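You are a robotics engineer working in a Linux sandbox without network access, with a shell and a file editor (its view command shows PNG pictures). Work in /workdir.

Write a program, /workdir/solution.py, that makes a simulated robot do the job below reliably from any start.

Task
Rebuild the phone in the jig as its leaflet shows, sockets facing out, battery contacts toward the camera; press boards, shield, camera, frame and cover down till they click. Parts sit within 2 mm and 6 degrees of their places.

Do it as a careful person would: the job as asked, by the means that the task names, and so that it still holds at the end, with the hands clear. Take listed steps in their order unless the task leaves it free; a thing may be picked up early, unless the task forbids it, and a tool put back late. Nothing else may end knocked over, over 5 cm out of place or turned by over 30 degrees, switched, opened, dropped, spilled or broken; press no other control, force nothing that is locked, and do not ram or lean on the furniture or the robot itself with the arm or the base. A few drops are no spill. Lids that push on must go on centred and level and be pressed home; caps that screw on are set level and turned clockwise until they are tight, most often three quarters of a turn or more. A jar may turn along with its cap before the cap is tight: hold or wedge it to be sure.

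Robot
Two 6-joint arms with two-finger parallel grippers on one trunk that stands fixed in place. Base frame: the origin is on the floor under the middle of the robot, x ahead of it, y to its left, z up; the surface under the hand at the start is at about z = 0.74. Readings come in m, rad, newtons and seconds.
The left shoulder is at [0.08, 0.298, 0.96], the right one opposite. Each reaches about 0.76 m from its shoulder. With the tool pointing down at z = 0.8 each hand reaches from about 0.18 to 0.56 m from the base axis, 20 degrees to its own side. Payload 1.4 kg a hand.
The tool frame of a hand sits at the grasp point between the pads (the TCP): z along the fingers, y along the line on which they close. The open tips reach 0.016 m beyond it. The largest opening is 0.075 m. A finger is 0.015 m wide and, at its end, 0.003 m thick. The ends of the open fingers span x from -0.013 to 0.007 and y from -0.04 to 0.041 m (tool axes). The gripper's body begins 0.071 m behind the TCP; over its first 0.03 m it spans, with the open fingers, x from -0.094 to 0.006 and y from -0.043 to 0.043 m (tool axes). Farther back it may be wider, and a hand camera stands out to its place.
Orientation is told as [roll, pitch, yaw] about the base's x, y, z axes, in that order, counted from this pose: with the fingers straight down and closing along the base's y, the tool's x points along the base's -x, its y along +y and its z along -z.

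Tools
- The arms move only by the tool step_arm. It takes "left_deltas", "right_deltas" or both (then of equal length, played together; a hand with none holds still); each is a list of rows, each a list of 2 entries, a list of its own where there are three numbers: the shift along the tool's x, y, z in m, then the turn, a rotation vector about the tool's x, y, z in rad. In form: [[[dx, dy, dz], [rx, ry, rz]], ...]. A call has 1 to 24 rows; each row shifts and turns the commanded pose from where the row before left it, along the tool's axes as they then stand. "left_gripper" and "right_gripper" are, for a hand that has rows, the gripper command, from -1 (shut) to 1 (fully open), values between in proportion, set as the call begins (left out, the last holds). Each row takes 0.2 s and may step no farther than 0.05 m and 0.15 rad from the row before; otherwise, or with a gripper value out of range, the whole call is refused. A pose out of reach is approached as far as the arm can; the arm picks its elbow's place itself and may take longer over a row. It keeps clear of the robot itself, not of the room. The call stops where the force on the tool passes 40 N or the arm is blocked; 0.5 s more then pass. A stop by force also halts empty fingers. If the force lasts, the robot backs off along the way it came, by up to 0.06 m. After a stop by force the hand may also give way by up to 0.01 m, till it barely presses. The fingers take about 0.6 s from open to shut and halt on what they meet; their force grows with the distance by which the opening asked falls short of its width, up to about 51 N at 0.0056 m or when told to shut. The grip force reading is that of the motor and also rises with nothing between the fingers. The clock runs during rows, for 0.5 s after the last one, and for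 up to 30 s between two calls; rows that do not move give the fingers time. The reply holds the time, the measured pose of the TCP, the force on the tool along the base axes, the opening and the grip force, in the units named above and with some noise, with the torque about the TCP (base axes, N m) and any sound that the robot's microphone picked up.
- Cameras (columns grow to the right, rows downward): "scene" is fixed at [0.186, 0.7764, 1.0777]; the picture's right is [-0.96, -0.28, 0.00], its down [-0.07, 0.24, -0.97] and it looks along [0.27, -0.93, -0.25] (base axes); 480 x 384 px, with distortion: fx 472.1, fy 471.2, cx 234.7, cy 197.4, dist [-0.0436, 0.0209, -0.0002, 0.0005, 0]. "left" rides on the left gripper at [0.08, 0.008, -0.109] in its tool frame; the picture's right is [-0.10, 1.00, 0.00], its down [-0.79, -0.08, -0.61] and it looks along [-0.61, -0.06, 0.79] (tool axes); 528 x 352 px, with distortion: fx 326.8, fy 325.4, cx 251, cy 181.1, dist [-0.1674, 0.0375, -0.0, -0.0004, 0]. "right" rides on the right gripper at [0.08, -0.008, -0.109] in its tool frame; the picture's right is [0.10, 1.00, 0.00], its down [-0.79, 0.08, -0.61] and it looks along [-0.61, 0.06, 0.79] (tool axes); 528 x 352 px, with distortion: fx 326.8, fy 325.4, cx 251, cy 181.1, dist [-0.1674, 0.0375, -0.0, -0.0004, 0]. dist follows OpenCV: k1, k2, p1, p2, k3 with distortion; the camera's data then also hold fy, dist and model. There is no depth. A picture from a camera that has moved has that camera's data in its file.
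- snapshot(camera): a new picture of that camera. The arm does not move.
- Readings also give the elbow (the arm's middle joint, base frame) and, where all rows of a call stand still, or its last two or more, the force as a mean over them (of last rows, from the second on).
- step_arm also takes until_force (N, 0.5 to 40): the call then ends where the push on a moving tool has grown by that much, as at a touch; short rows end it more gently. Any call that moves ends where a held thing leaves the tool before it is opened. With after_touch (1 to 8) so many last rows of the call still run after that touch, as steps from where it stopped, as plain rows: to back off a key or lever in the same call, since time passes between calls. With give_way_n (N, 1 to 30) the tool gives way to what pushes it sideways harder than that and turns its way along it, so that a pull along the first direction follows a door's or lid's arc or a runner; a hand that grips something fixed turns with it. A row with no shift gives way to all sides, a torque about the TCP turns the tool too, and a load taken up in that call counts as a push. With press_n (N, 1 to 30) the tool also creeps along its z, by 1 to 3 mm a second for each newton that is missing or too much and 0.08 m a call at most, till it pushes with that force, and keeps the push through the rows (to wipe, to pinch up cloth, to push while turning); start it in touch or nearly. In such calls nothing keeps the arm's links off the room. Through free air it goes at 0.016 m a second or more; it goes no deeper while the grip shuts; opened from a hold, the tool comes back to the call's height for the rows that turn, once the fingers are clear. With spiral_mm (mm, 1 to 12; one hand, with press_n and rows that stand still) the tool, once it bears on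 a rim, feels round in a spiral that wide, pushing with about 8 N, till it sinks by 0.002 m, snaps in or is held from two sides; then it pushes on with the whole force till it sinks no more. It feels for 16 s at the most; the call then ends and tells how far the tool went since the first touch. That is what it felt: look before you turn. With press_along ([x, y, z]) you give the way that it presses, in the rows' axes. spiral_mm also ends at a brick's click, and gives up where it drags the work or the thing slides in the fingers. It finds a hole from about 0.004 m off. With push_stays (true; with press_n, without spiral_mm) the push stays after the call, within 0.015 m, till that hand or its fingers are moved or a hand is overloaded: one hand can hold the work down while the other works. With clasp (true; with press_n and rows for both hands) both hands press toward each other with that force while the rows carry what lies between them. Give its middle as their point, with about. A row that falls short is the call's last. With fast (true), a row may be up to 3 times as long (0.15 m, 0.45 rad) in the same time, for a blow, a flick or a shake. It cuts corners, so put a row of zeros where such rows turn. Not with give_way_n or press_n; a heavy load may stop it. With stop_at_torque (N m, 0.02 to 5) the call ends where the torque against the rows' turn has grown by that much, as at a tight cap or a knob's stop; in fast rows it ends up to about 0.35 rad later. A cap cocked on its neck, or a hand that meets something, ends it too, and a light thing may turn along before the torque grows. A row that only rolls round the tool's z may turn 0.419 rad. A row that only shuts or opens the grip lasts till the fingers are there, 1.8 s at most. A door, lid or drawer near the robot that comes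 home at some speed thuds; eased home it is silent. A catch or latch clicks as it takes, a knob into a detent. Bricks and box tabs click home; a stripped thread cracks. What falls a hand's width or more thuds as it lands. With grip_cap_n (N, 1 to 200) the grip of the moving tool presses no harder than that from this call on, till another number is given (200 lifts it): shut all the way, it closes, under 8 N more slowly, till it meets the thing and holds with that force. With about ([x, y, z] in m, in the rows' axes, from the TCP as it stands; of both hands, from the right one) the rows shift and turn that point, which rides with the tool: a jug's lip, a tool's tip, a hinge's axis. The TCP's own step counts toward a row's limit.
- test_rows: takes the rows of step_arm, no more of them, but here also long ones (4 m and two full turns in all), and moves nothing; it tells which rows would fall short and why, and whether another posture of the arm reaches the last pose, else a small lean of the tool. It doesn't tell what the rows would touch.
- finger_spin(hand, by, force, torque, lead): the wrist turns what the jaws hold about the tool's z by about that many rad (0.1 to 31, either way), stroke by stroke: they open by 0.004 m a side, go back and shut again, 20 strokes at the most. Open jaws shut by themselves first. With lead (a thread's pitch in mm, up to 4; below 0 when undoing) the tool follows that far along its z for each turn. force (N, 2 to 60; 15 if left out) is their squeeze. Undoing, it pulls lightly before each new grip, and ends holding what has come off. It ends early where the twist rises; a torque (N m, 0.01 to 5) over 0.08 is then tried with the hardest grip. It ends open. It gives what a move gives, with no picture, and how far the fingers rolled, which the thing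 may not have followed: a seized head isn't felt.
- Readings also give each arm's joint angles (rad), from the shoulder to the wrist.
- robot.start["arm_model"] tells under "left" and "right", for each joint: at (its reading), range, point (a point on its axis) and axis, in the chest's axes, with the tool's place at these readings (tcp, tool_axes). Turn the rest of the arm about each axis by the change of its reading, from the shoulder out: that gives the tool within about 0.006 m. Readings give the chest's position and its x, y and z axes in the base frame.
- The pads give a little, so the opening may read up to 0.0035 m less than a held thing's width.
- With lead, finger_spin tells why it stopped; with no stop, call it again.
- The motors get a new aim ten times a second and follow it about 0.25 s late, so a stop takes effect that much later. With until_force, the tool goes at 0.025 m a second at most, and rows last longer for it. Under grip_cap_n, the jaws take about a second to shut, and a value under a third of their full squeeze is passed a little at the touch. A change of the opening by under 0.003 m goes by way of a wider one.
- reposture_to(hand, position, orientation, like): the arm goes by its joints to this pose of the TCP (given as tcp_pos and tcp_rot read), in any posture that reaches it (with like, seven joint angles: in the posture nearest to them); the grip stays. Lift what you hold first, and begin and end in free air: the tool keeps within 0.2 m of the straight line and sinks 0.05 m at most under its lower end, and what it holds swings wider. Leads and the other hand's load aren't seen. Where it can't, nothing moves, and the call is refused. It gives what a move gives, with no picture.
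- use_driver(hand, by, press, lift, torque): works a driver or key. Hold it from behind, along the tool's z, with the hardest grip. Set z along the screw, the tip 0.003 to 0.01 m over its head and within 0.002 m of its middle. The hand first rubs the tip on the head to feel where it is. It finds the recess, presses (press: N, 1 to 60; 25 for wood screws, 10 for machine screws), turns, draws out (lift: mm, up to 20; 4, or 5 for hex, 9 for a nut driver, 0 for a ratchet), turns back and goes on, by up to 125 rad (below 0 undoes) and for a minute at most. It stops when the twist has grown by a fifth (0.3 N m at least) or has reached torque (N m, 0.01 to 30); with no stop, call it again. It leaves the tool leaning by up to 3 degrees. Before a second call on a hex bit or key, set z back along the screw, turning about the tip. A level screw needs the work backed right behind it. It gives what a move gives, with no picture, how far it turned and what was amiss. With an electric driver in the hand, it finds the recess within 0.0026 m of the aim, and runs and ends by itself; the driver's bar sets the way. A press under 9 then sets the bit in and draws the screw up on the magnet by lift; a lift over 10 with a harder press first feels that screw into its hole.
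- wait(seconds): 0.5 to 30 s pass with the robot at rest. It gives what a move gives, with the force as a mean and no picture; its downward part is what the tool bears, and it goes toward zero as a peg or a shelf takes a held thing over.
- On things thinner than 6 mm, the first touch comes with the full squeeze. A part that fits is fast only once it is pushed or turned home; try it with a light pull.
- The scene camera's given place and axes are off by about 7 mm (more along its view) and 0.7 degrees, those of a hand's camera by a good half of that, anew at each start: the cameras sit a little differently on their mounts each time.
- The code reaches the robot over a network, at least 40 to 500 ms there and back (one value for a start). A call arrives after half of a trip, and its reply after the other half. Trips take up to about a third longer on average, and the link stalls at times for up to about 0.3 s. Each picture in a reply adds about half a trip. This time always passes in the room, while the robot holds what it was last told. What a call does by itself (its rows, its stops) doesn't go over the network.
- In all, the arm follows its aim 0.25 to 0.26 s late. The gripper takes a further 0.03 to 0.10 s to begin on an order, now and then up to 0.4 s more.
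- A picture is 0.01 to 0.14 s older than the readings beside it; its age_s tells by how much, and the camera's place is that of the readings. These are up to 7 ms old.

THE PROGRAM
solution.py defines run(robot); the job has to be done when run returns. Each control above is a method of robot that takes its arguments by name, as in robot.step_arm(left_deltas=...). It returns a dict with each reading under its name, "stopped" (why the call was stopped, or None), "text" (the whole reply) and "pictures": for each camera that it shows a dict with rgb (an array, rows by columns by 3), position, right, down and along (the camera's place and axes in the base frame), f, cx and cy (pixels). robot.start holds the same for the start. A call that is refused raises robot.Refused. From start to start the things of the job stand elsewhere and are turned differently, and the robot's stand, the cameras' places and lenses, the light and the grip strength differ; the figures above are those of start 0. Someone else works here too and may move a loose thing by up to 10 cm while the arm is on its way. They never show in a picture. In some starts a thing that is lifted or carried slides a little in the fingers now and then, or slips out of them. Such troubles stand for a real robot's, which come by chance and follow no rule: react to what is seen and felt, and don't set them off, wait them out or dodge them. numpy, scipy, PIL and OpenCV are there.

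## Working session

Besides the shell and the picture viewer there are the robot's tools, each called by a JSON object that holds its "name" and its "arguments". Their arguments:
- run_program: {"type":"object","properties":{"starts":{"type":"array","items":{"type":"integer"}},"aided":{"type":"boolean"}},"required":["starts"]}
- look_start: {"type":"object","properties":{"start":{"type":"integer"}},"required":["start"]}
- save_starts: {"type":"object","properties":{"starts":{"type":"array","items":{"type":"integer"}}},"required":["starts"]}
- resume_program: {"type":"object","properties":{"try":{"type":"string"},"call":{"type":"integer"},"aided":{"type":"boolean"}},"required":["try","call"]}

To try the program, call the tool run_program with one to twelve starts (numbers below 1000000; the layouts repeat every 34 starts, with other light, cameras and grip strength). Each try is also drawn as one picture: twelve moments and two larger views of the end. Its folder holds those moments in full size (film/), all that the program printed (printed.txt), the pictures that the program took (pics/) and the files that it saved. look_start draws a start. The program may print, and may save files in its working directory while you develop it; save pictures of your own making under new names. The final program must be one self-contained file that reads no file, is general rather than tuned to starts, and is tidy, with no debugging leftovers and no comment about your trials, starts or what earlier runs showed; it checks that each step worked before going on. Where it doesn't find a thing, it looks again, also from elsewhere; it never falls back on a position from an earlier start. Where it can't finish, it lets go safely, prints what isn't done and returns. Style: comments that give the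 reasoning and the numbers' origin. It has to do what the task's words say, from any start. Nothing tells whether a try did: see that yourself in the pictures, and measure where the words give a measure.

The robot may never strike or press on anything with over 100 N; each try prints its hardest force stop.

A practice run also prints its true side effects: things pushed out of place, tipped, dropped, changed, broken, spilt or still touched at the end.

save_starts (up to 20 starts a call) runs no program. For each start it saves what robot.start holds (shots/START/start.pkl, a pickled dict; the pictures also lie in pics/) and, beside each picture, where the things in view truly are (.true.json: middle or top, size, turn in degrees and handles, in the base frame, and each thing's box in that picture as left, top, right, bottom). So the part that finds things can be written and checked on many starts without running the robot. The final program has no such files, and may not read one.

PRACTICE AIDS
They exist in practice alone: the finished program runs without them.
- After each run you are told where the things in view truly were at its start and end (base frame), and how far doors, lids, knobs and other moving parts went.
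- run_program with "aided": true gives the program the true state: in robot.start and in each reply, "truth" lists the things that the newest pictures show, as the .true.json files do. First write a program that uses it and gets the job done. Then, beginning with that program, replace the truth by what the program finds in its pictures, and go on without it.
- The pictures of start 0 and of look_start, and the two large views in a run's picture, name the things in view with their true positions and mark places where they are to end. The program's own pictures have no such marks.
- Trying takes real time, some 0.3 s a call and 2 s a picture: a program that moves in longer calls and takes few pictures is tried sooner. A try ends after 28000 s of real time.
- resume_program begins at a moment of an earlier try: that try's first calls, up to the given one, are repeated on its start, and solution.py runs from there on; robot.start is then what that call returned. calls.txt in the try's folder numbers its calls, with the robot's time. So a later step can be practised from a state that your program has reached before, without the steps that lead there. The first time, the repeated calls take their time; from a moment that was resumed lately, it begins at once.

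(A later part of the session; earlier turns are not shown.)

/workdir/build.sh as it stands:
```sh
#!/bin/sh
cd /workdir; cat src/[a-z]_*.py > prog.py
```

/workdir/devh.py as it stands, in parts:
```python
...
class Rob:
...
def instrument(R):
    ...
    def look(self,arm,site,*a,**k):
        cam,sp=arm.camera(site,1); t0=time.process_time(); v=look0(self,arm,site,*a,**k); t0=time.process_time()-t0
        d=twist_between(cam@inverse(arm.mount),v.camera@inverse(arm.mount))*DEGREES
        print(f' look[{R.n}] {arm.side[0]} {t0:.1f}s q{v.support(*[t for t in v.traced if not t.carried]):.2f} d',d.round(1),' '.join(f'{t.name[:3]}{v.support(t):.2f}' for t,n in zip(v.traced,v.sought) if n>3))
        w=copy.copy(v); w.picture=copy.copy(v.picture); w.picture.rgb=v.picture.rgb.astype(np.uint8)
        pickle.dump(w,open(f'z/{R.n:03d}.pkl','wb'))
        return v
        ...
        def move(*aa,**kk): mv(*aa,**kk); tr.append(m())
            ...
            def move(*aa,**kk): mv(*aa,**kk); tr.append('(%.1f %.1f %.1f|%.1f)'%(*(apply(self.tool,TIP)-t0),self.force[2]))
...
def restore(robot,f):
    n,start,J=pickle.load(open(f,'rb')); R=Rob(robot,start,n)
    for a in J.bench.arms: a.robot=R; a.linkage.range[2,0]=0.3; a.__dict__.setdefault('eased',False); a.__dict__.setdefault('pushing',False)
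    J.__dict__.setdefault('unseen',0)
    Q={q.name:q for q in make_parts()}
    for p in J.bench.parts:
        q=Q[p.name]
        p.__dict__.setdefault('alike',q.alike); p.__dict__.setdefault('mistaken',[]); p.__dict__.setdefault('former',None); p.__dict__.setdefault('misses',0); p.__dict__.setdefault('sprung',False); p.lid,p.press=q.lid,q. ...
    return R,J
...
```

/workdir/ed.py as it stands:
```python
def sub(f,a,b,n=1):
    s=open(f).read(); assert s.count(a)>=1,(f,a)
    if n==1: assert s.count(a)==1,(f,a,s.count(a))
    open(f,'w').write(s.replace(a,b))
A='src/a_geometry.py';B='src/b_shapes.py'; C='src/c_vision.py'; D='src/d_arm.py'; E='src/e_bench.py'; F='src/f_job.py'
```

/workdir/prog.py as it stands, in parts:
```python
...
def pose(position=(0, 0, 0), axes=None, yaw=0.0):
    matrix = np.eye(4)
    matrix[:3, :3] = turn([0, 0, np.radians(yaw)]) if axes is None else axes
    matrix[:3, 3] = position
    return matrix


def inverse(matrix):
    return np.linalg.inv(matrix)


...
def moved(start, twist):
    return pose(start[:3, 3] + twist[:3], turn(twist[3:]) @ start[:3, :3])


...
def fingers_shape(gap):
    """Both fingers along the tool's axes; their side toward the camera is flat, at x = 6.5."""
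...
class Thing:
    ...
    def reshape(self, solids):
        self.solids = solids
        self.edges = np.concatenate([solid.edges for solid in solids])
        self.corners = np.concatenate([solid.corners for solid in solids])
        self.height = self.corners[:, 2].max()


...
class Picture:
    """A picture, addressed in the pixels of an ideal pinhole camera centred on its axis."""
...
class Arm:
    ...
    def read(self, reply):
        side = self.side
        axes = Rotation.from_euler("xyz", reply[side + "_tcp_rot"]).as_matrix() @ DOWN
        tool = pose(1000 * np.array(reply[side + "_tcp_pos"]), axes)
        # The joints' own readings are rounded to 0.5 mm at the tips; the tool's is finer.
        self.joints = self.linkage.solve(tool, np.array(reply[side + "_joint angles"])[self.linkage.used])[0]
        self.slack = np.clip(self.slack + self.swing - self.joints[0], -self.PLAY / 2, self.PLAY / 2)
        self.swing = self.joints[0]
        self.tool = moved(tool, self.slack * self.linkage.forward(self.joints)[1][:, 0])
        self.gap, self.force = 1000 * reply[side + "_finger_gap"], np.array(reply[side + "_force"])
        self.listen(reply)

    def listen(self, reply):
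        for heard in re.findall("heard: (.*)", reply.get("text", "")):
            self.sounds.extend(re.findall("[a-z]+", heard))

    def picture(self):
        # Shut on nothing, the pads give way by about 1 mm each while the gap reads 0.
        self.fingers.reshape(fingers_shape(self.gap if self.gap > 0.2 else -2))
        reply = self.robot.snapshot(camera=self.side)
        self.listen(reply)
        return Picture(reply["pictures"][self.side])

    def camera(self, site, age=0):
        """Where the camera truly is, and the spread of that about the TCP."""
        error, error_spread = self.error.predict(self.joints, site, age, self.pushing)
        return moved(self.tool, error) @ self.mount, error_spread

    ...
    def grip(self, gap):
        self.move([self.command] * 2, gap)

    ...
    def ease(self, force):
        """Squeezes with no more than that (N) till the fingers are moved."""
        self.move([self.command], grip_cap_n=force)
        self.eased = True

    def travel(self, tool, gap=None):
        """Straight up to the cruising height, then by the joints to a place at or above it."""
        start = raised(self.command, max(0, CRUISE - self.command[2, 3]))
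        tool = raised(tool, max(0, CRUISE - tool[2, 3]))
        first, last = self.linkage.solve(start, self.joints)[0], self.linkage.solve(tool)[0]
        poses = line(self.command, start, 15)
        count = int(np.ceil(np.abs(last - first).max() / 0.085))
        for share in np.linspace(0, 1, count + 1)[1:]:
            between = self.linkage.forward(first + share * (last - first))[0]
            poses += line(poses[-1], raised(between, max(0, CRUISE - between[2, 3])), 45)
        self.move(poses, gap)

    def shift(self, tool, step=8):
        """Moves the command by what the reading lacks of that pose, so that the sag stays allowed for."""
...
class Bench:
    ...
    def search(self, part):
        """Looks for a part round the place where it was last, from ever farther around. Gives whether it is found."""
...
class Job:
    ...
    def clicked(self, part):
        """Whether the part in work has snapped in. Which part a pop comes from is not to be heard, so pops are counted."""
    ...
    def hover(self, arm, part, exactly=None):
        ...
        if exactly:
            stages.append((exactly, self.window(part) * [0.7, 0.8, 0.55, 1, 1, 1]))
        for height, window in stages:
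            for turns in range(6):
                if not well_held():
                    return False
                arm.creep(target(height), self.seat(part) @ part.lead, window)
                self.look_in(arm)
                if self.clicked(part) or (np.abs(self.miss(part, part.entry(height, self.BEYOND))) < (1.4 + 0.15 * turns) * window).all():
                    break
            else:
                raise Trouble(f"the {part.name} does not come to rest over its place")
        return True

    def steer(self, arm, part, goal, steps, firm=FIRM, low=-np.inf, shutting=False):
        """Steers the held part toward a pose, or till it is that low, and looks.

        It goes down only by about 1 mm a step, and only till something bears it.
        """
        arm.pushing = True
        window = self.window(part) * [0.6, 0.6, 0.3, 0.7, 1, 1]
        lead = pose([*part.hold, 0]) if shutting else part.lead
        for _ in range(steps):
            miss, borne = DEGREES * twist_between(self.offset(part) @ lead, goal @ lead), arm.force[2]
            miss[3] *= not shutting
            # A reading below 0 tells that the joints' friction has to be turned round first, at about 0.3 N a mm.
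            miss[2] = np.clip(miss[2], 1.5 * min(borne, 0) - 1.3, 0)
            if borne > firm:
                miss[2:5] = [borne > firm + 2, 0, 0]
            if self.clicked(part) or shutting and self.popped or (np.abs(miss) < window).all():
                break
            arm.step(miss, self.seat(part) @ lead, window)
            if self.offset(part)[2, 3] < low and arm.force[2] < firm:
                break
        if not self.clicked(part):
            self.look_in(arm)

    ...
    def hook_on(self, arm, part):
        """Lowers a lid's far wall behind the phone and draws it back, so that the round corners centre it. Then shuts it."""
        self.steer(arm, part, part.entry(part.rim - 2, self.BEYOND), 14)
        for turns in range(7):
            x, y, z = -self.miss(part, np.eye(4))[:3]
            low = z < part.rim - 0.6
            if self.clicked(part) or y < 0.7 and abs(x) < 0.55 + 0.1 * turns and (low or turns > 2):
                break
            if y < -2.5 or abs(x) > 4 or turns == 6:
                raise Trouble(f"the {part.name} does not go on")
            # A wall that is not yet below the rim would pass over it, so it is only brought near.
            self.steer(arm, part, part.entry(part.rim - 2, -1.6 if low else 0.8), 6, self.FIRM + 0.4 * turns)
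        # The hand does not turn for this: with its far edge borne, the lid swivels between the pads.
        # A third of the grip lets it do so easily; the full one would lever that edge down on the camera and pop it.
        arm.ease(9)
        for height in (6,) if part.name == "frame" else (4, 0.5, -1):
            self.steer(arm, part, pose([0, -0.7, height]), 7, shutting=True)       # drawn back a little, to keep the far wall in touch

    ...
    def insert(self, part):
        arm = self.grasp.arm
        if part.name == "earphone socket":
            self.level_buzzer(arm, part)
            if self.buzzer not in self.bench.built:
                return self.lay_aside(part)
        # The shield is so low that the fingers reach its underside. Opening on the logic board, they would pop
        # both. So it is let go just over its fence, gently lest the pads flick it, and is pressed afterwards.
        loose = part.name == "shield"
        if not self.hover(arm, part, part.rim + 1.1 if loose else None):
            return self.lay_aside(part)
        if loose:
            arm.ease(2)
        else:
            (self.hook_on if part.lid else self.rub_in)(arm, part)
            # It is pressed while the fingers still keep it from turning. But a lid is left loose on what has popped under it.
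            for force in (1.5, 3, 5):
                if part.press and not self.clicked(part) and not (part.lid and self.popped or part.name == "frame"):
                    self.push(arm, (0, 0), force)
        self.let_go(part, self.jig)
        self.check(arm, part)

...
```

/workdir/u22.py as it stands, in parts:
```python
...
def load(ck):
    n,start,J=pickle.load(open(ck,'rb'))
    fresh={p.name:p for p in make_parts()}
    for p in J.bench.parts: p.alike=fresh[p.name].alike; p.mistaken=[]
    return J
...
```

```bash
cd /workdir; cat runs/069_start139/pics/000_left.json; echo; ls runs/069_start139/pics | head -12 | tr '\n' ' '; cat > u30.py <<'E'
from devh import *
import glob,re,sys
d=sys.argv[1]
ck=sorted(glob.glob(d+'/ck_*.pkl'))[0]; n,start,J=pickle.load(open(ck,'rb'))
print({k:start['pictures']['left'][k] for k in start['pictures']['left'] if k!='rgb'})
T=open(d+'/printed.txt').read()
for f in sorted(glob.glob(d+'/z/*.pkl'))[:45]:
    v=pickle.load(open(f,'rb'))
    a=min(J.bench.arms,key=lambda a:np.linalg.norm((v.picture.pose@inverse(a.mount))[:3,3]-v.pivot[:3,3]))
    t=(v.picture.pose@inverse(a.mount)); e=t[:3,3]-v.pivot[:3,3]
    k=int(f[-7:-4]); m=re.search(r' look\[%d\].*? d (\[.*?\])'%k,T)
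    print(k,a.side[0],e.round(1),round(v.pivot[2,3]),m.group(1) if m else '')
E
python3 u30.py runs/069_start139
```

```text
{"position": [0.2204, 0.1508, 1.1197], "right": [0.1015, 0.9948, -0.0119], "down": [0.7864, -0.0729, 0.6133], "along": [0.6092, -0.0716, -0.7897], "f": 326.8, "cx": 251.0, "cy": 181.1, "fy": 325.4, "dist": [-0.1674, 0.0375, -0.0, -0.0004, 0], "model": "radial", "age_s": 0.053}
000_left.json 000_left.png 000_right.json 000_right.png 000_scene.json 000_scene.png 004_left.json 004_left.png 008_right.json 008_right.png 012_left.json 012_left.png {'position': array([0.22, 0.15, 1.12]), 'right': array([ 0.1 ,  0.99, -0.01]), 'down': array([ 0.79, -0.07,  0.61]), 'along': array([ 0.61, -0.07, -0.79]), 'f': 326.8, 'cx': 251.0, 'cy': 181.1, 'fy': 325.4, 'dist': array([-0.17,  0.04, -0.  , -0.  ,  0.  ]), 'model': 'radial', 'age_s': 0.053}
9 r [-1.4 -0.8 -0.8] 827 [-0.5  6.   3.4  1.4 -0.2 -0.1]
13 r [-1.7 -1.1 -0.6] 775 [ 0.2  0.5 -0.   0.1 -0.   0.3]
21 l [-1.  -0.6  0.4] 768 [ 0.1 -0.1  0.1 -0.1  0.1  0. ]
23 l [-1.2 -0.2  0.7] 768 [-0.1  0.1 -0.   0.   0.   0. ]
29 r [-2.3 -1.2 -0.7] 834 [ 1.2  2.1 -1.9  0.4  0.2 -0.2]
38 l [-2.  -1.4  0.5] 793 [ 0.2  0.6 -1.  -0.  -0.   0. ]
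44 l [-2.  -1.1  0.1] 789 [-0.1  0.6 -0.3 -0.  -0.   0. ]
48 l [-2.1 -0.9  0.6] 787 [ 0.3 -0.   0.5  0.1  0.1  0. ]
56 l [0.2 1.9 0.3] 810 [-0.8  1.  -2.6 -0.   0.2  0. ]
58 l [0.1 1.2 0.9] 826 [-1.4 -0.4  0.1  0.3 -0.3  0.2]
60 l [-0.4  1.6  0.2] 816 [-0.4 -0.4 -1.7  0.2  0.  -0. ]
68 l [-0.9  0.2  0.3] 773 [ 0.2  0.3  0.5 -0.1 -0.1 -0. ]
79 r [-1.7 -1.1 -0.3] 766 [-0.1 -0.1  0.5  0.   0.  -0. ]
84 r [-1.8 -1.2 -1. ] 765 [ 0.  -0.  -0.1  0.  -0.  -0.1]
86 l [-1.8 -1.3  0.3] 765 [ 0.   0.2 -0.3  0.   0.1 -0. ]
91 r [-1.8 -0.9 -0.6] 836 [-0.2 -0.3  2.1 -0.1 -0.1 -0.2]
98 l [0.1 1.2 0.6] 792 [ 0.4 -0.3 -0.   0.1 -0.1  0.1]
103 l [0.1 1.6 0.6] 788 [ 0.2  0.2  0.1 -0.1  0.   0. ]
108 l [0.1 1.9 0.4] 787 [ 0.3  0.1 -0.2  0.1  0.  -0. ]
119 l [-1.3 -0.3  0.4] 787 [-0.1  0.1 -0.3 -0.   0.  -0. ]
129 l [-1.6 -1.   0.6] 788 [ 0.1 -0.  -0.4  0.   0.1 -0. ]
135 l [-0.1  1.5  0.1] 831 [ 0.3 -0.1  0.9 -0.1 -0.2  0. ]
137 l [-0.1  1.3  0.2] 814 [-0.4  0.4 -1.4  0.   0.   0. ]
139 l [-2.  -1.2  0.6] 839 [-0.4  0.3  0.3 -0.   0.   0. ]
148 l [-1.8 -1.   0.1] 794 [-0.2 -0.1 -0.7  0.   0.   0. ]
153 r [-1.7 -0.8 -0.5] 793 [ 0.1  0.1  0.6  0.  -0.1  0. ]
164 l [0.1 1.2 0.8] 831 [ 0.  -0.3  0.6 -0.1 -0.  -0. ]
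166 l [-0.1  1.1  0.1] 814 [-0.   0.2 -0.3 -0.   0.   0. ]
171 r [ 1.1 -1.   0.4] 834 [-0.6 -4.4  3.5 -0.2  0.1 -0. ]
174 r [ 1.2 -1.5  0.2] 781 [ 0.7 -1.3 -0.4 -0.   0.1  0.1]
185 r [-0.9  1.2  0.3] 772 [ 0.1  0.1 -0.3  0.   0.   0.1]
193 r [-0.7  0.9  0.1] 775 [ 0.  -0.4 -0.7 -0.1  0.  -0.1]
195 r [-0.8  1.   0.2] 775 [-0.   0.   0.1 -0.  -0.  -0. ]
201 r [ 0.7 -1.3  0. ] 841 [-0.6  1.8  3.4 -0.1 -0.1  0.3]
213 r [-0.2  0.5  0.3] 790 [ 0.1 -0.7 -0.6 -0.2 -0.1 -0. ]
219 r [-0.4  1.4  0.2] 788 [ 0.2 -0.   0.4 -0.  -0.   0. ]
225 r [-0.3  1.4  0.1] 788 [-0.3  0.3  0.2  0.1 -0.   0.2]
231 r [ 0.  -0.  -0.2] 787 [ 0.  -0.  -0.1  0.1  0.1 -0. ]
235 r [-0.   0.6 -0.2] 783 [ 0.4 -0.1  0.1  0.1 -0.1 -0. ]
242 r [-0.7  0.8  0.5] 829 [-0.2 -1.5  0.3 -0.  -0.1  0.2]
244 r [ 0.8 -1.5  0.3] 815 [-0.9  3.7 -0.2 -0.3 -0.  -0.1]
247 r [-1.5 -0.4 -0.8] 831 [-0.5 -0.2  0.   0.1 -0.2 -0. ]
250 r [-1.3 -0.5 -0.7] 776 [ 0.6  0.1 -0.2  0.1  0.1  0.1]
260 l [-0.7  0.5  0.8] 769 [-0.1 -0.6  0.1 -0.1  0.  -0.2]
262 l [-0.5  1.4  0.7] 768 [ 0.1  0.5  0.1 -0.  -0.1  0.1]
```

```bash
cd /workdir; python3 - <<'E'
import glob,re,numpy as np
P=[];H=[]
for f in sorted(glob.glob('runs/06[6-9]*/printed.txt')+glob.glob('runs/073*/printed.txt')):
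    L=open(f).read().split('\n'); mode=None
    for l in L:
        if l.startswith('pick['): mode,n=P,0
        elif l.startswith('picked[') or l.startswith('TOUCH'): mode,n=H,0
        m=re.match(r' look\[(\d+)\].*? d \[(.*?)\]',l)
        if m and mode is not None:
            n+=1; d=np.array(m.group(2).split(),float)
            if n==1: d1=d
            if n==2: mode.append((np.linalg.norm(d[:3]),f[5:17],m.group(1),d[:3],d1[:3])); mode=None
for X in (P,H):
    a=np.array([x[0] for x in X]); print(len(a),np.percentile(a,[50,90,99]).round(1))
    for x in sorted(X,key=lambda x:-x[0])[:10]: print('  ',*x[1:])
E
```

```text
189 [1.  1.8 3.4]
   073_start3/p 13 [-0.9 -5.7 -6.3] [3.4 0.3 5.8]
   069_start147 155 [2.6 1.2 2.9] [-1.9 -1.3 -3.1]
   069_start157 315 [-1.1  1.  -2.9] [ 1.7 -1.3 -1.9]
   073_start3/p 32 [ 2.4 -0.2  2.1] [-0.2  2.1  1.6]
   073_start55/ 63 [ 2.  -0.9  2.2] [-2.6  2.2 -5.4]
   069_start161 844 [ 0.6  3.  -0.4] [-1.  -1.3  0.3]
   069_start149 276 [ 2.4 -1.5  0.9] [-1.9  1.  -1.4]
   069_start145 15 [-2.   1.7 -0.7] [-19.5   3.   -4.9]
   069_start145 250 [1.2 0.7 2.1] [-0.7 -1.4 -2.8]
   068_start38/ 13 [2.2 0.6 0.4] [6.9 3.  3.9]
222 [0.9 2.1 4.6]
   069_start145 36 [-9.   4.2 -6.7] [ 5.3 -3.2 -2.9]
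   068_start111 37 [-7.6  6.  -5.5] [ 6.8 -2.  -3.9]
   073_start5/p 95 [-2.7 -1.2 -3.7] [ 3.  -1.   2.8]
   069_start157 266 [-0.5 -3.1 -2.7] [-0.7 -0.7  2.4]
   069_start147 256 [-0.1  3.1  1.5] [ 0.2 -3.3 -1.6]
   069_start137 41 [ 1.8  1.4 -2.3] [ 4.   4.3 -2.3]
   068_start38/ 36 [-0.6 -0.1 -3. ] [2.2 2.2 0.1]
   069_start139 321 [ 2.5 -1.7  0.1] [-0.4  0.8 -0.7]
   068_start101 37 [-0.3  1.  -2.8] [-0.6  0.2 -2.2]
   069_start141 26 [ 1.7  2.1 -1.2] [-0.3  1.6 -0.1]
```

```bash
cd /workdir; cat > solution.py <<'E'
import numpy as np
def run(robot):
    np.set_printoptions(precision=1,suppress=True)
    s=robot.start; print(s['t'],s['right_tcp_pos'],s['right_tcp_rot'],s['right_joint angles'])
    P=[]
    for i in range(16):
        p=robot.snapshot(camera='right')['pictures']['right']; P.append(1000*(np.array(p['position'])+0.13*np.array(p['along'])))
    for p in P: print(p-P[-1])
    for i in range(2):
        s=robot.wait(seconds=0.5); print(s['t'],s['right_tcp_pos'],s['right_tcp_rot'],s['right_joint angles'])
E
```

```text
(no output)
```

{"name": "resume_program", "arguments": {"try": "073_start3", "call": 9}}

```text
start 3: the program ran to its end; ended at 38 s after 18 calls; force stops 0; side effects: none; picture: runs/074_start3/film.png
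truly, at the start (base frame, m): blue earphone socket middle [0.535, 0.149, 0.756], turned -102.0 degrees; round gold buzzer motor middle [0.515, 0.055, 0.756], turned -102.0 degrees; black ringer speaker middle [0.474, 0.082, 0.756], turned -102.0 degrees; slim black battery middle [0.433, -0.29, 0.757], turned 31.0 degrees; teal logic board middle [0.585, 0.128, 0.756], turned -102.0 degrees; silver shield cover middle [0.585, 0.047, 0.753], turned -102.0 degrees; square camera module middle [0.525, 0.102, 0.758], turned -102.0 degrees; green port board middle [0.487, 0.145, 0.756], turned -102.0 degrees; white middle frame middle [0.498, -0.198, 0.755], turned -59.0 degrees; red back cover middle [0.543, -0.278, 0.755], turned -59.0 degrees; cracked display middle [0.503, 0.353, 0.756], turned -90.0 degrees; black spares board middle [0.503, 0.353, 0.747], turned -90.0 degrees; white parts board middle [0.537, 0.092, 0.747], turned -102.0 degrees; stripped grey chassis middle [0.573, -0.052, 0.767], turned -90.0 degrees; grey parts board middle [0.498, -0.252, 0.749], turned -59.0 degrees; red scrap tray middle [0.628, 0.338, 0.75], turned -90.0 degrees
truly, at the end (base frame, m): blue earphone socket middle [0.535, 0.149, 0.756], turned -102.0 degrees; round gold buzzer motor middle [0.515, 0.055, 0.756], turned -102.0 degrees; black ringer speaker middle [0.474, 0.082, 0.756], turned -102.0 degrees; slim black battery middle [0.433, -0.29, 0.757], turned 31.0 degrees; teal logic board middle [0.585, 0.128, 0.756], turned -102.0 degrees; silver shield cover middle [0.585, 0.047, 0.753], turned -102.0 degrees; square camera module middle [0.525, 0.102, 0.758], turned -102.0 degrees; green port board middle [0.487, 0.145, 0.756], turned -102.0 degrees; white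 middle frame middle [0.498, -0.198, 0.755], turned -59.0 degrees; red back cover middle [0.543, -0.278, 0.755], turned -59.0 degrees; white parts board middle [0.537, 0.092, 0.747], turned -102.0 degrees; stripped grey chassis middle [0.573, -0.052, 0.767], turned -90.0 degrees; cracked display middle [0.503, 0.353, 0.756], turned -90.0 degrees; black spares board middle [0.503, 0.353, 0.747], turned -90.0 degrees; red scrap tray middle [0.628, 0.338, 0.75], turned -90.0 degrees; grey parts board middle [0.498, -0.252, 0.749], turned -59.0 degrees
33.6 [0.5212, 0.1058, 0.8326] [-0.021, -0.881, -0.215] [0.869, 1.337, 0.0, 0.41, 0.901, 2.334, 0.892]
[1.7 2.8 5.9]
[1.  1.7 3.5]
[0.  0.2 0.3]
[0.  0.1 0.1]
[0.  0.1 0.1]
[0.  0.1 0.1]
[0.  0.1 0.1]
[0.  0.1 0.1]
[0.  0.1 0.1]
[0.  0.1 0.2]
[0.  0.  0.1]
[0. 0. 0.]
[0. 0. 0.]
[0. 0. 0.]
[0. 0. 0.]
[0. 0. 0.]
37.2 [0.5207, 0.1041, 0.8295] [-0.032, -0.878, -0.208] [0.867, 1.335, 0.0, 0.422, 0.897, 2.334, 0.892]
38.3 [0.5207, 0.104, 0.8294] [-0.032, -0.878, -0.208] [0.867, 1.335, 0.0, 0.422, 0.897, 2.334, 0.892]
```

```bash
cd /workdir; python3 - <<'E'
from ed import *
sub(F,'''            if self.clicked(part) or shutting and self.popped or (np.abs''','''            if self.clicked(part) or (np.abs''')
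sub(F,'''        # The hand does not turn for this: with its far edge borne, the lid swivels between the pads.
        # A third of the grip lets it do so easily; the full one would lever that edge down on the camera and pop it.
        arm.ease(9)
''','''        # The hand does not turn for this: with its far edge borne, the lid swivels between the pads, easily so at a third of the grip.
        arm.ease(9)
        # Over its last 3 degrees the frame would be levered down on the camera and pop it, so it is left to fall that far.
''')
sub(F,'''            # It is pressed while the fingers still keep it from turning. But a lid is left loose on what has popped under it.
            for force in (1.5, 3, 5):
                if part.press and not self.clicked(part) and not (part.lid and self.popped or part.name == "frame"):
''','''            # It is pressed while the fingers still keep it from turning.
            for force in (1.5, 3, 5):
                if part.press and part.name != "frame" and not self.clicked(part):
''')
sub(D,'''        self.tool = moved(tool, self.slack''','''        self.reading, self.tool = tool, moved(tool, self.slack''')
sub(D,'''        self.listen(reply)

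    def listen(self, reply):
        for heard in re.findall("heard: (.*)", reply.get("text", "")):
''','''        for heard in re.findall("heard: (.*)", reply.get("text", "")):
''')
sub(D,'''    def picture(self):
        # Shut on nothing, the pads give way by about 1 mm each while the gap reads 0.
        self.fingers.reshape(fingers_shape(self.gap if self.gap > 0.2 else -2))
        reply = self.robot.snapshot(camera=self.side)
        self.listen(reply)
        return Picture(reply["pictures"][self.side])
''','''    def picture(self):
        """A picture is up to 0.14 s older than its readings, so it is taken anew if the arm was not at rest."""
        for _ in range(3):
            picture = Picture(self.robot.snapshot(camera=self.side)["pictures"][self.side])
            if np.linalg.norm((inverse(self.reading) @ picture.pose @ inverse(self.mount))[:3, 3]) < 1.3:
                break
            self.move([self.command] * 2)
        # Shut on nothing, the pads give way by about 1 mm each while the gap reads 0.
        self.fingers.reshape(fingers_shape(self.gap if self.gap > 0.2 else -2))
        return picture
''')
sub(D,'''        self.move(poses, gap)

    def shift''','''        self.move(poses + poses[-1:] * 2, gap)      # a stretched arm takes about 0.4 s longer to come to rest

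    def shift''')
s=open('devh.py').read()
s=s.replace('''        print(f' look[{R.n}] {arm.side[0]} {t0:.1f}s q''','''        lag=np.linalg.norm((inverse(arm.reading)@v.picture.pose@inverse(arm.mount))[:3,3])
        print(f' look[{R.n}] {arm.side[0]} {t0:.1f}s lag{lag:.1f} q''')
s=s.replace("a.__dict__.setdefault('eased',False);","a.__dict__.setdefault('eased',False); a.__dict__.setdefault('reading',a.tool);")
open('devh.py','w').write(s)
E
./build.sh; python3 - <<'E'
import glob,re
for f in sorted(glob.glob('/workdir/runs/0[3-7]*/printed.txt')):
    L=open(f).read().split('\n'); part=None; last=-99
    for i,l in enumerate(L):
        if l.startswith('====='): part=l[6:]
        if ('left the tool' in l or 'has left the fingers' in l) and i>last+12:
            last=i
            T=[x for x in L[i:i+60] if 'TRUTH' in x][:3]
            print(f[14:27],part,'|',l[:75],'|',[re.sub(r'.*xy','',t).split(' chassis')[0] for t in T][-1:])
E
```

```text
043_start55/p buzzer |    [222] t=350.4 stopped in row 1 (left hand): the held thing left the tool | [' [ 67.8 121.3] yaw 194.0 tilt 90 [0.738, 0.753]']
055_start64/p shield |    [75] t=86.5 stopped in row 13 (left hand): the held thing left the tool; | [' [-83.  -14.6] yaw -1.0 tilt 180 [0.74, 0.743]']
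056_start64/p None |    [85] t=92.2 stopped in row 1 (left hand): the held thing left the tool;  | []
056_start64/p None | prog.Trouble: stopped in row 1 (left hand): the held thing left the tool; t | []
057_start80/p buzzer |    [216] t=283.8 stopped in row 2 (right hand): the held thing left the too | [' [-158.2 -152.7] yaw 16.0 tilt 180 [0.746, 0.751]']
057_start82/p buzzer |    [244] t=280.3 stopped in row 1 (right hand): the held thing left the too | [' [-0.1  0.3] yaw -8.0 tilt 8 [0.767, 0.774]']
069_start136/ frame |    [464] t=477.9 stopped in row 2 (left hand): the held thing left the tool | [' [149.9  25.1] yaw -29.0 tilt 0 [0.751, 0.759]']
069_start147/ cover |    [789] t=1033.5 stopped in row 2 (right hand): the held thing left the to | [' [223.9   3.1] yaw 35.0 tilt 0 [0.752, 0.757]']
```

```bash
cd /workdir; ls; wc -l src/*.py; cat build.sh mk.sh sum.sh sh.sh
```

```text
V2.pkl
__pycache__
ba.py
ba2.py
bc.py
build.sh
bz.py
dev.py
devh.py
e1.py
e60.py
ed.py
exp1.py
exp10.py
exp11.py
exp12.py
exp13.py
exp14.py
exp15.py
exp16.py
exp17.py
exp2.py
exp3.py
exp4.py
exp5.py
exp6.py
exp7.py
exp8.py
exp9.py
g1.py
g2.py
greyV2.pkl
jigV2.pkl
kin.py
layouts.pkl
m_all.py
m_finger.py
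mk.sh
mk14.sh
models.py
mont.py
mx.sh
old
p1.py
p2.py
par.json
par2.json
par2a.json
picmap.py
pics
pm.py
pr1.pkl
pr1.py
prog.py
rect.py
runs
sh.sh
shots
solution.py
solution_fallback.py
src
start0
sum.sh
t24.py
t5.py
t_seek.py
t_seek2.py
tools.py
u1.py
u10.py
u11.py
u12.py
u13.py
u14.py
u15.py
u16.py
u17.py
u18.py
u19.py
u2.py
u20.py
u21.py
u22.py
u23.py
u24.py
u25.py
u26.py
u27.py
u28.py
u29.py
u3.py
u30.py
u4.py
u5.py
u6.py
u7.py
u8.py
u9.py
v
vis.py
whiteV3.pkl
x1.py
zz.py
zz2.py
    96 src/a_geometry.py
   211 src/b_shapes.py
   349 src/c_vision.py
   287 src/d_arm.py
   332 src/e_bench.py
   642 src/f_job.py
  1917 total
#!/bin/sh
cd /workdir; cat src/[a-z]_*.py > prog.py
#!/bin/sh
cd /workdir; ./build.sh; python3 -c "import devh" && printf "import sys; sys.path.insert(0,'/workdir')\nimport devh\ndef run(robot): devh.main(robot,$1)\n" > solution.py; date
#!/bin/sh
for d in /workdir/runs/$1*; do echo "## $(basename $d)"; grep -v '^$\|^ look\|^  creep\|^  steer\|^  lift\|^  relax\|^  weigh\|^\.\|^ sight\|^ gain\|stops so far: [0-9]*.\]$\|TRUTH\|^hover\|^rubbed\|^hooked\|^picked\|^=====\|^TOUCH\|^TAMPED\|^INSPECT' $d/printed.txt | sed "s/ *\[\([0-9]*\)\] t=[0-9.]* *\['heard: \(.*\)'\]/\2[\1]/; s/^The \([a-z]*\).* has clicked in./OK:\1;/; s/^The \([a-z]*\).* \([0-9.]*\) mm and \([0-9.]*\) degrees off its place./OK:\1 \2,\3;/; s/ left 0 / l/; s/ right 0 / r/; s/ board//; s/ socket//" | cut -c1-110 | tr '\n' ' '; echo; done
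#!/bin/sh
grep -v '^$\|^ look\|^  creep\|^  steer\|^  lift\|^  relax\|^  weigh\|^\.\|^ sight\|^ gain\|stops so far: [0-9]*.\]$' /workdir/runs/$1*/printed.txt -h | cut -c1-170
```

```bash
cd /workdir; cat src/f_job.py | sed -n 1,420p
```

```text
# ---------------------------------------------------------------------------------------------
# The job.

class Grasp:
    """Which arm takes a part, and how: the hand's pose in the part's axes."""

    SQUEEZE = 3.0       # mm by which the opening asked falls short of the part's width, at 9 N a mm

    def __init__(self, arm, part, heading, tilt):
        self.arm, self.part, self.heading = arm, part, heading
        self.width = part.widths[heading // 90 % 2]
        self.hand = pose(axes=tool_axes(90 + heading, tilt))
        self.tip = np.r_[part.hold, np.mean(part.tips)]
        if part.round:
            # It touches the pads along one upright line, and is squeezed out once the top of that leaves them.
            # So the pads' corner, 1.4 mm up the fingers, is put where that point lies equally far inside both of its edges.
            lean = np.radians(tilt)
            self.tip[1] = (part.height - self.tip[2] - 1.4 * np.cos(lean)) * np.tan(lean - np.pi / 4) + 1.4 * np.sin(lean)
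        self.hand[:3, 3] = self.tip - self.hand[:3, :3] @ TIP


def levelled(at):
    return pose(at[:3, 3], yaw=yaw_of(at))


class Job:
    IN_JIG = spread((0.9, 0.9, 0.15), (0.2, 0.15, 0.6))     # the phone has 1.3 mm of play there
    BEYOND = 3.5        # mm by which a lid starts beyond the phone, where the round corners leave it room sideways
    FIRM = 3.5          # N upward at which something bears the hand; the joints' friction alone reads up to 2.5

    def __init__(self, robot):
        self.bench = Bench(robot)
        self.jig, self.chassis = self.bench.jig, self.bench.chassis
        self.buzzer = next(part for part in self.bench.parts if part.round)
        self.grasp = None       # the last one taken
        self.unseen = 0         # in how many pictures running the held part has not been made out
        self.popped = 0         # how many parts have popped out and not clicked in again
        self.tampings = 0       # how often the buzzer may still be levelled

    # Places

    def seat(self, part):
        return self.chassis.pose @ part.seat

    def offset(self, part):
        """A part's pose from its seat."""
        return inverse(self.seat(part)) @ (self.grasp.arm.camera(self.jig)[0] @ part.pose if part.carried else part.pose)

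    def miss(self, part, goal):
        """The twist (mm and degrees) that the part's lead lacks of a pose given from the seat."""
        return DEGREES * twist_between(self.offset(part) @ part.lead, goal @ part.lead)

    def tips_on(self, part):
        """Where the fingertips are on the held part."""
        return apply(inverse(part.pose) @ self.grasp.arm.fingers.pose, TIP)

    # Taking a part

    def plan(self, part, goals, site, headings):
        """The best grasp that reaches a part where it lies and at those goals, or None.

        An upright hand sees best and a bent elbow moves most finely. Past a tilt of 50 degrees
        the hand's camera would come down on the table.
        """
        options = []
        for arm, heading in itertools.product(self.bench.arms, headings):
            for tilt in range(20, 51, 5) if part.widths[heading // 90 % 2] else []:
                grasp, elbow = Grasp(arm, part, heading, tilt), 1.0
                for at, where in [(levelled(part.pose), part.site)] + [(goal, site) for goal in goals]:
                    tool = arm.tool_for(at @ grasp.hand, where)
                    if not arm.linkage.reaches(tool):
                        break
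                    elbow = min(elbow, arm.linkage.solve(tool)[0][2])
                else:
                    options.append((tilt + abs(heading) / 10 + 40 * (1 - elbow) + 150 * max(0, 0.78 - elbow), grasp))
        return min(options, key=lambda option: option[0])[1] if options else None

    def fetch(self, part):
        """Takes a part so that it can go into the phone; failing that, lays it down for the other arm, or better turned."""
        seat = self.seat(part)
        headings = (0, -90, 90) if part.name == "battery" else (0,)
        goals = [seat, seat @ part.entry(0)]
        errand = [self.seat(self.buzzer)] if part.name == "earphone socket" else []
        grasp = self.plan(part, goals + errand, self.jig, headings) or self.plan(part, goals, self.jig, headings)
        if grasp:
            return self.pick(grasp)
        for angle, (site, place) in itertools.product(sorted(range(-150, 151, 30), key=abs), self.resting_places(part)):
            goal = pose(place[:3, 3], yaw=yaw_of(seat) + angle)
            if angle and site is self.jig and part.half.max() > 15:
                continue
            grasp = self.plan(part, [goal], site, (0, -90, 90, 180))
            if grasp:
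                self.pick(grasp)
                return self.set_down(part, goal @ grasp.hand, site, place)
        raise Trouble(f"the {part.name} is out of reach")

    def resting_places(self, part):
        """Where a part can be laid down, the best place first.

        Both arms reach the battery's bay while that is empty; the logic board lies across it. Else a
        large part has its posts, and a small one the free patch amid the white board.
        """
        board, large = next(board for board in self.bench.boards if part in board.layout), part.half.max() > 15
        places = [(board, board.base.pose @ (part.home if large else pose((10, 20, 5.6))))]
        if board is self.bench.boards[0] and not any(other.lid for other in self.bench.built):
            places.insert(0, (self.jig, self.chassis.pose @ pose((0, -16, 5.1) if large else (-4.4, -15.6, 3.1))))
        return places

    def look_at(self, arm, part):
        """Looks at a part that is to be taken. If it is not where it was, it counts as lost."""
        site, fix = part.site, part.site.fix
        for _ in range(2):
            view = self.bench.look(arm, site)
            if view.trusted and view.support(part) + view.gain(part) > 0.3:
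                return
        if not view.trusted:
            self.bench.resight(arm, site)
            if site.fix is not fix:
                raise Trouble(f"the {site.base.name} has been moved")
        self.lose(part)

    @staticmethod
    def lose(part):
        part.site.give_up(part)
        part.mistaken.append(part.pose)
        raise Trouble(f"the {part.name} is not where it was")

    def pick(self, grasp):
        bench, arm, part, site = self.bench, grasp.arm, grasp.part, grasp.part.site
        self.grasp, self.unseen = grasp, 0
        bench.take_turn(arm)
        bench.acquaint(arm, site)
        # In the phone, and round the logic board's can, the fingers have only 2.5 mm a side.
        gap = grasp.width + (4 if site is self.jig and part.half.max() < 15 else 4.5 if part.hold[0] > 5 else 8)
        low, high = part.tips
        wide = grasp.width > 30
        window = np.array([1, 3 if wide else 0.85 if part.round else 1.1 if part.half.max() < 8 else 1.6, 0.35 * (high - low), 1.5, 0.6 if wide else 1.2, 1.5])

        def target(height):
            return arm.tool_for(raised(levelled(part.pose) @ grasp.hand, height), site)

        def tips():
            return levelled(part.pose) @ pose(grasp.tip, yaw=grasp.heading)

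        def astray():
            return apply(inverse(tips()) @ arm.hand(site), TIP) / window[:3]

        arm.travel(target(45), gap)
        self.look_at(arm, part)
        arm.shift(target(13))
        arm.creep(target(7), tips(), (1.5, 2, 2, 2, 2, 2))
        self.look_at(arm, part)
        for _ in range(8):
            arm.creep(target(0), tips(), window)
            self.look_at(arm, part)
            if (np.abs(astray()) < [1.6, 1.3, 1.3]).all():
                break
        else:
            raise Trouble(f"the fingers do not come to rest at the {part.name}")
        arm.grip(grasp.width - grasp.SQUEEZE)
        # Closing may slide the part; in the phone it may also right it.
        part.spread = spread((1, 1, 0.5), (4, 4, 3)) if site is self.jig else spread((1, 1, 0.12), (1, 1, 2))
        bench.look(arm, site)
        part.misses = 0 if self.holds() else part.misses + 1
        if part.misses or np.abs(astray()[:2]).max() > 2.5 or not -3 < astray()[2] < 2:
            # From down here the camera cannot tell how far it has been pushed, so the next try starts from above.
            arm.grip(gap)
            part.spread = part.spread + spread((2, 2, 0.1), (1, 1, 4))
            if part.misses > 1:
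                self.lose(part)
            raise Trouble(f"no good hold of the {part.name}")
        site.give_up(part)
        part.sprung = False
        part.pose, part.former, part.carried, arm.held = inverse(arm.camera(site)[0]) @ part.pose, None, True, part
        part.spread = part.spread + spread(0.15, 0.7)
        arm.lift()

    def holds(self):
        """On a part the pads give by about a third of the squeeze; on nothing the jaws come to the opening asked."""
        return -0.7 * Grasp.SQUEEZE < self.grasp.arm.gap - self.grasp.width < 1.5

    def let_go(self, part, site):
        """Ends the push first, as fingertips that bear on a board may drag it out of its catches when they open."""
        arm = self.grasp.arm
        part.pose, arm.held = arm.camera(site)[0] @ part.pose, None
        part.spread = spread((1, 1, 0.7), (4, 4, 3))
        site.receive(part)
        arm.relax()
        arm.loosen()
        arm.lift()

    def set_down(self, part, hand, site, place):
        """Lays the held part down at that place, with the hand turned as in that pose."""
        arm, bench = self.grasp.arm, self.bench

        def target(height):
            at = hand @ inverse(arm.fingers.pose) @ part.pose
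            lowest = min(apply(at, part.corners)[:, 2].min(), apply(hand, TIP)[2])
            return arm.tool_for(pose([*(place[:2, 3] - at[:2, 3]), place[2, 3] - lowest + height]) @ hand, site)

        bench.acquaint(arm, site)
        arm.travel(target(45))
        bench.look(arm, site)
        arm.shift(target(13))
        for height in (6, 0.5):
            arm.creep(target(height), place, (1.5, 1.5, 1, 2, 2, 2))
            bench.look(arm, site)
        self.let_go(part, site)
        part.pose = pose([*part.pose[:2, 3], place[2, 3]], yaw=yaw_of(part.pose))
        part.spread = spread((2, 2, 0.1), (0.5, 0.5, 5))

    def lay_aside(self, part):
        """It is laid as it is to go into the phone, but a long part rather as its posts stand."""
        arm, options = self.grasp.arm, []
        for site, place in self.resting_places(part):
            turns = [pose(place[:3, 3], yaw=yaw_of(self.seat(part))), place]
            options += [(at @ self.grasp.hand, site, place) for at in (turns[::-1] if part.half.max() > 25 else turns)]
        self.set_down(part, *max(options, key=lambda option: arm.linkage.reaches(arm.tool_for(*option[:2]))))

    # Putting it in

    def jolt(self):
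        """When touched, the phone may shift in the jig; it is never far from its middle."""
        if self.grasp.part.name == "frame":
            return      # the little that the frame leaves in view of the chassis would only mislead
        chassis, base = self.chassis, self.jig.base.pose
        chassis.pose = base @ from_twist(0.85 * to_twist(inverse(base) @ chassis.pose))
        chassis.spread = 0.72 * chassis.spread + 0.28 * self.IN_JIG

    def look_in(self, arm):
        part = arm.held
        if arm.pushing:
            self.jolt()
        if arm.pushing and part:
            # What is pushed on may swivel between the pads.
            part.spread = part.spread + self.bench.slide(arm, spread(0, (1.5, 0, 0)))
        view = self.bench.look(arm, self.jig)
        if part and not self.holds():
            raise Trouble(f"the {part.name} has left the fingers")
        self.unseen = self.unseen + 1 if part and view.support(part) < 0.25 else 0

    def clicked(self, part):
        """Whether the part in work has snapped in. Which part a pop comes from is not to be heard, so pops are counted."""
        while self.bench.sounds:
            sound = self.bench.sounds.pop(0)
            if sound == "snap" and part.press and not part.clicked:
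                part.clicked = True
            else:
                self.popped = max(0, self.popped + (sound == "pop") - (sound == "snap"))
        return part.clicked

    @staticmethod
    def window(part):
        """How closely a part is steered: the pockets' bevelled rims take it in from about 0.6 mm off."""
        return np.r_[0.6, 0.9 if part.lid else 0.6, 1.5, 1.2, np.minimum(1.5, np.degrees(0.4 / part.half))]

    def hover(self, arm, part, exactly=None):
        """Brings the part to 2.5 mm over the rim, or exactly to a height. Gives False if the hold will not do."""
        def target(height):
            hand = self.seat(part) @ part.entry(height, self.BEYOND) @ inverse(part.pose) @ arm.fingers.pose
            return arm.tool_for(hand, self.jig)

        def well_held():
            slid = DEGREES * to_twist(inverse(part.pose) @ arm.fingers.pose @ inverse(self.grasp.hand))
            return (self.tips_on(part)[2] > part.tips[0] - 1 and np.abs(slid[3:]).max() < 12 and self.unseen < 3
                    and lean_of(target(0) @ pose(axes=DOWN)) < 58 and arm.linkage.reaches(pose([-12, 0, 0]) @ target(0)))

        self.bench.acquaint(arm, self.jig)
        if not well_held():
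            return False
        arm.travel(target(45))
        self.look_in(arm)
        if not well_held():
            return False
        arm.shift(target(part.rim + 14))
        arm.creep(target(part.rim + 8), self.seat(part) @ part.lead, (1.5, 2, 2, 2, 2, 2))
        self.look_in(arm)
        stages = [(part.rim + 2.5, self.window(part) * [1.3, 1.6, 1.3, 1, 1, 1])]
        if exactly:
            stages.append((exactly, self.window(part) * [0.7, 0.8, 0.55, 1, 1, 1]))
        for height, window in stages:
            for turns in range(6):
                if not well_held():
                    return False
                arm.creep(target(height), self.seat(part) @ part.lead, window)
                self.look_in(arm)
                if self.clicked(part) or (np.abs(self.miss(part, part.entry(height, self.BEYOND))) < (1.4 + 0.15 * turns) * window).all():
                    break
            else:
                raise Trouble(f"the {part.name} does not come to rest over its place")
        return True

    def steer(self, arm, part, goal, steps, firm=FIRM, low=-np.inf, shutting=False):
        """Steers the held part toward a pose, or till it is that low, and looks.

        It goes down only by about 1 mm a step, and only till something bears it.
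        """
        arm.pushing = True
        window = self.window(part) * [0.6, 0.6, 0.3, 0.7, 1, 1]
        lead = pose([*part.hold, 0]) if shutting else part.lead
        for _ in range(steps):
            miss, borne = DEGREES * twist_between(self.offset(part) @ lead, goal @ lead), arm.force[2]
            miss[3] *= not shutting
            # A reading below 0 tells that the joints' friction has to be turned round first, at about 0.3 N a mm.
            miss[2] = np.clip(miss[2], 1.5 * min(borne, 0) - 1.3, 0)
            if borne > firm:
                miss[2:5] = [borne > firm + 2, 0, 0]
            if self.clicked(part) or (np.abs(miss) < window).all():
                break
            arm.step(miss, self.seat(part) @ lead, window)
            if self.offset(part)[2, 3] < low and arm.force[2] < firm:
                break
        if not self.clicked(part):
            self.look_in(arm)

    def rub_in(self, arm, part):
        """Rubs the level part over the rim till it has sunk into its pocket, or as far as the fingers let it.

        The camera looks along y and judges that worst. So a part that stays on the rim is swept to and fro that way,
        and one that stays low is taken to be in.
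        """
        aims, swept = [1.3, -1.3, 2.6, -2.6, 0, 0], 0
        aim = stays = lows = 0
        for turns in range(16):
            x, y, z = self.offset(part)[:3, 3]
            aside = max(abs(x), abs(y) - swept)
            sunk = max(0.45, min(0.7, 0.4 + 0.04 * turns) * part.rim, 1.07 * part.rim - self.tips_on(part)[2] + 0.3)
            lows = lows + 1 if z < sunk and abs(x) < 1.2 and aside < 2.5 else 0
            if self.clicked(part) or lows > 2 or z < sunk and aside < 0.6 + 0.3 * (part.rim - z) + 0.03 * turns:
                return
            if aside > 5:
                break
            arrived = max(abs(x), abs(y - aim)) < 0.8
            stays += arrived and arm.force[2] > self.FIRM
            if swept or stays > 2:
                if not aims:
                    return
                aim = aims.pop(0)
                swept = max(swept, abs(aim))
            depth = 1.5 if arrived or swept else 0.4
            self.steer(arm, part, pose([0, aim, min(z, part.rim) - depth]), 5, self.FIRM + 0.2 * min(turns, 8), sunk - 0.2)
        raise Trouble(f"the {part.name} does not go in")

    def hook_on(self, arm, part):
        """Lowers a lid's far wall behind the phone and draws it back, so that the round corners centre it. Then shuts it."""
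        self.steer(arm, part, part.entry(part.rim - 2, self.BEYOND), 14)
        for turns in range(7):
            x, y, z = -self.miss(part, np.eye(4))[:3]
            low = z < part.rim - 0.6
            if self.clicked(part) or y < 0.7 and abs(x) < 0.55 + 0.1 * turns and (low or turns > 2):
                break
            if y < -2.5 or abs(x) > 4 or turns == 6:
                raise Trouble(f"the {part.name} does not go on")
            # A wall that is not yet below the rim would pass over it, so it is only brought near.
            self.steer(arm, part, part.entry(part.rim - 2, -1.6 if low else 0.8), 6, self.FIRM + 0.4 * turns)
        # The hand does not turn for this: with its far edge borne, the lid swivels between the pads, easily so at a third of the grip.
        arm.ease(9)
        # Over its last 3 degrees the frame would be levered down on the camera and pop it, so it is left to fall that far.
        for height in (6,) if part.name == "frame" else (4, 0.5, -1):
            self.steer(arm, part, pose([0, -0.7, height]), 7, shutting=True)       # drawn back a little, to keep the far wall in touch

    def push(self, arm, sideways, down):
        arm.bear(self.chassis.pose[:3, :3] @ [*sideways, -down])

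    def tamp(self, arm, part, under):
        """Presses on another part with the level underside of the held one. Gives False if that has slid in the fingers."""
        seat, rim = part.seat, part.rim
        part.seat, part.rim = raised(under.seat, under.height), 0.7
        try:
            if not self.hover(arm, part):
                return False
            # Once in touch it is not steered any more, as rubbing would tip the other part.
            self.steer(arm, part, np.eye(4), 8, low=0.8)
            for force in (1.5, 3, 4.5, 6):
                if arm.force[2] < self.FIRM + 1:
                    self.push(arm, (0, 0), force)
            arm.lift()
            return True
        finally:
            part.seat, part.rim = seat, rim

    def level_buzzer(self, arm, part):
        """The buzzer's ring is tapered, and holds it at whatever slant the opening fingers leave it: up to 8 degrees."""
        buzzer = self.buzzer
        while self.tampings and buzzer in self.bench.built and self.tamp(arm, part, buzzer):
            self.review(buzzer)
            self.tampings = self.tampings - 1 if lean_of(self.offset(buzzer)) > 3 else 0

    def insert(self, part):
        arm = self.grasp.arm
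        if part.name == "earphone socket":
            self.level_buzzer(arm, part)
            if self.buzzer not in self.bench.built:
                return self.lay_aside(part)
        # The shield is so low that the fingers reach its underside. Opening on the logic board, they would pop
        # both. So it is let go just over its fence, gently lest the pads flick it, and is pressed afterwards.
        loose = part.name == "shield"
        if not self.hover(arm, part, part.rim + 1.1 if loose else None):
            return self.lay_aside(part)
        if loose:
            arm.ease(2)
        else:
            (self.hook_on if part.lid else self.rub_in)(arm, part)
            # It is pressed while the fingers still keep it from turning.
            for force in (1.5, 3, 5):
                if part.press and part.name != "frame" and not self.clicked(part):
                    self.push(arm, (0, 0), force)
        self.let_go(part, self.jig)
        self.check(arm, part)

    # Checking and mending

    def inspect(self, arm, part):
        """Measures a part in the phone from two sides; from one alone, farther and higher look alike. Gives whether it is there."""
        self.jolt()
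        self.jolt()
        part.pose, part.spread = self.seat(part), spread((1, 1, 0.7), (4, 4, 3))
        point, views = self.seat(part)[:3, 3], []
        inward = -35 if arm.side == "left" else 35
```

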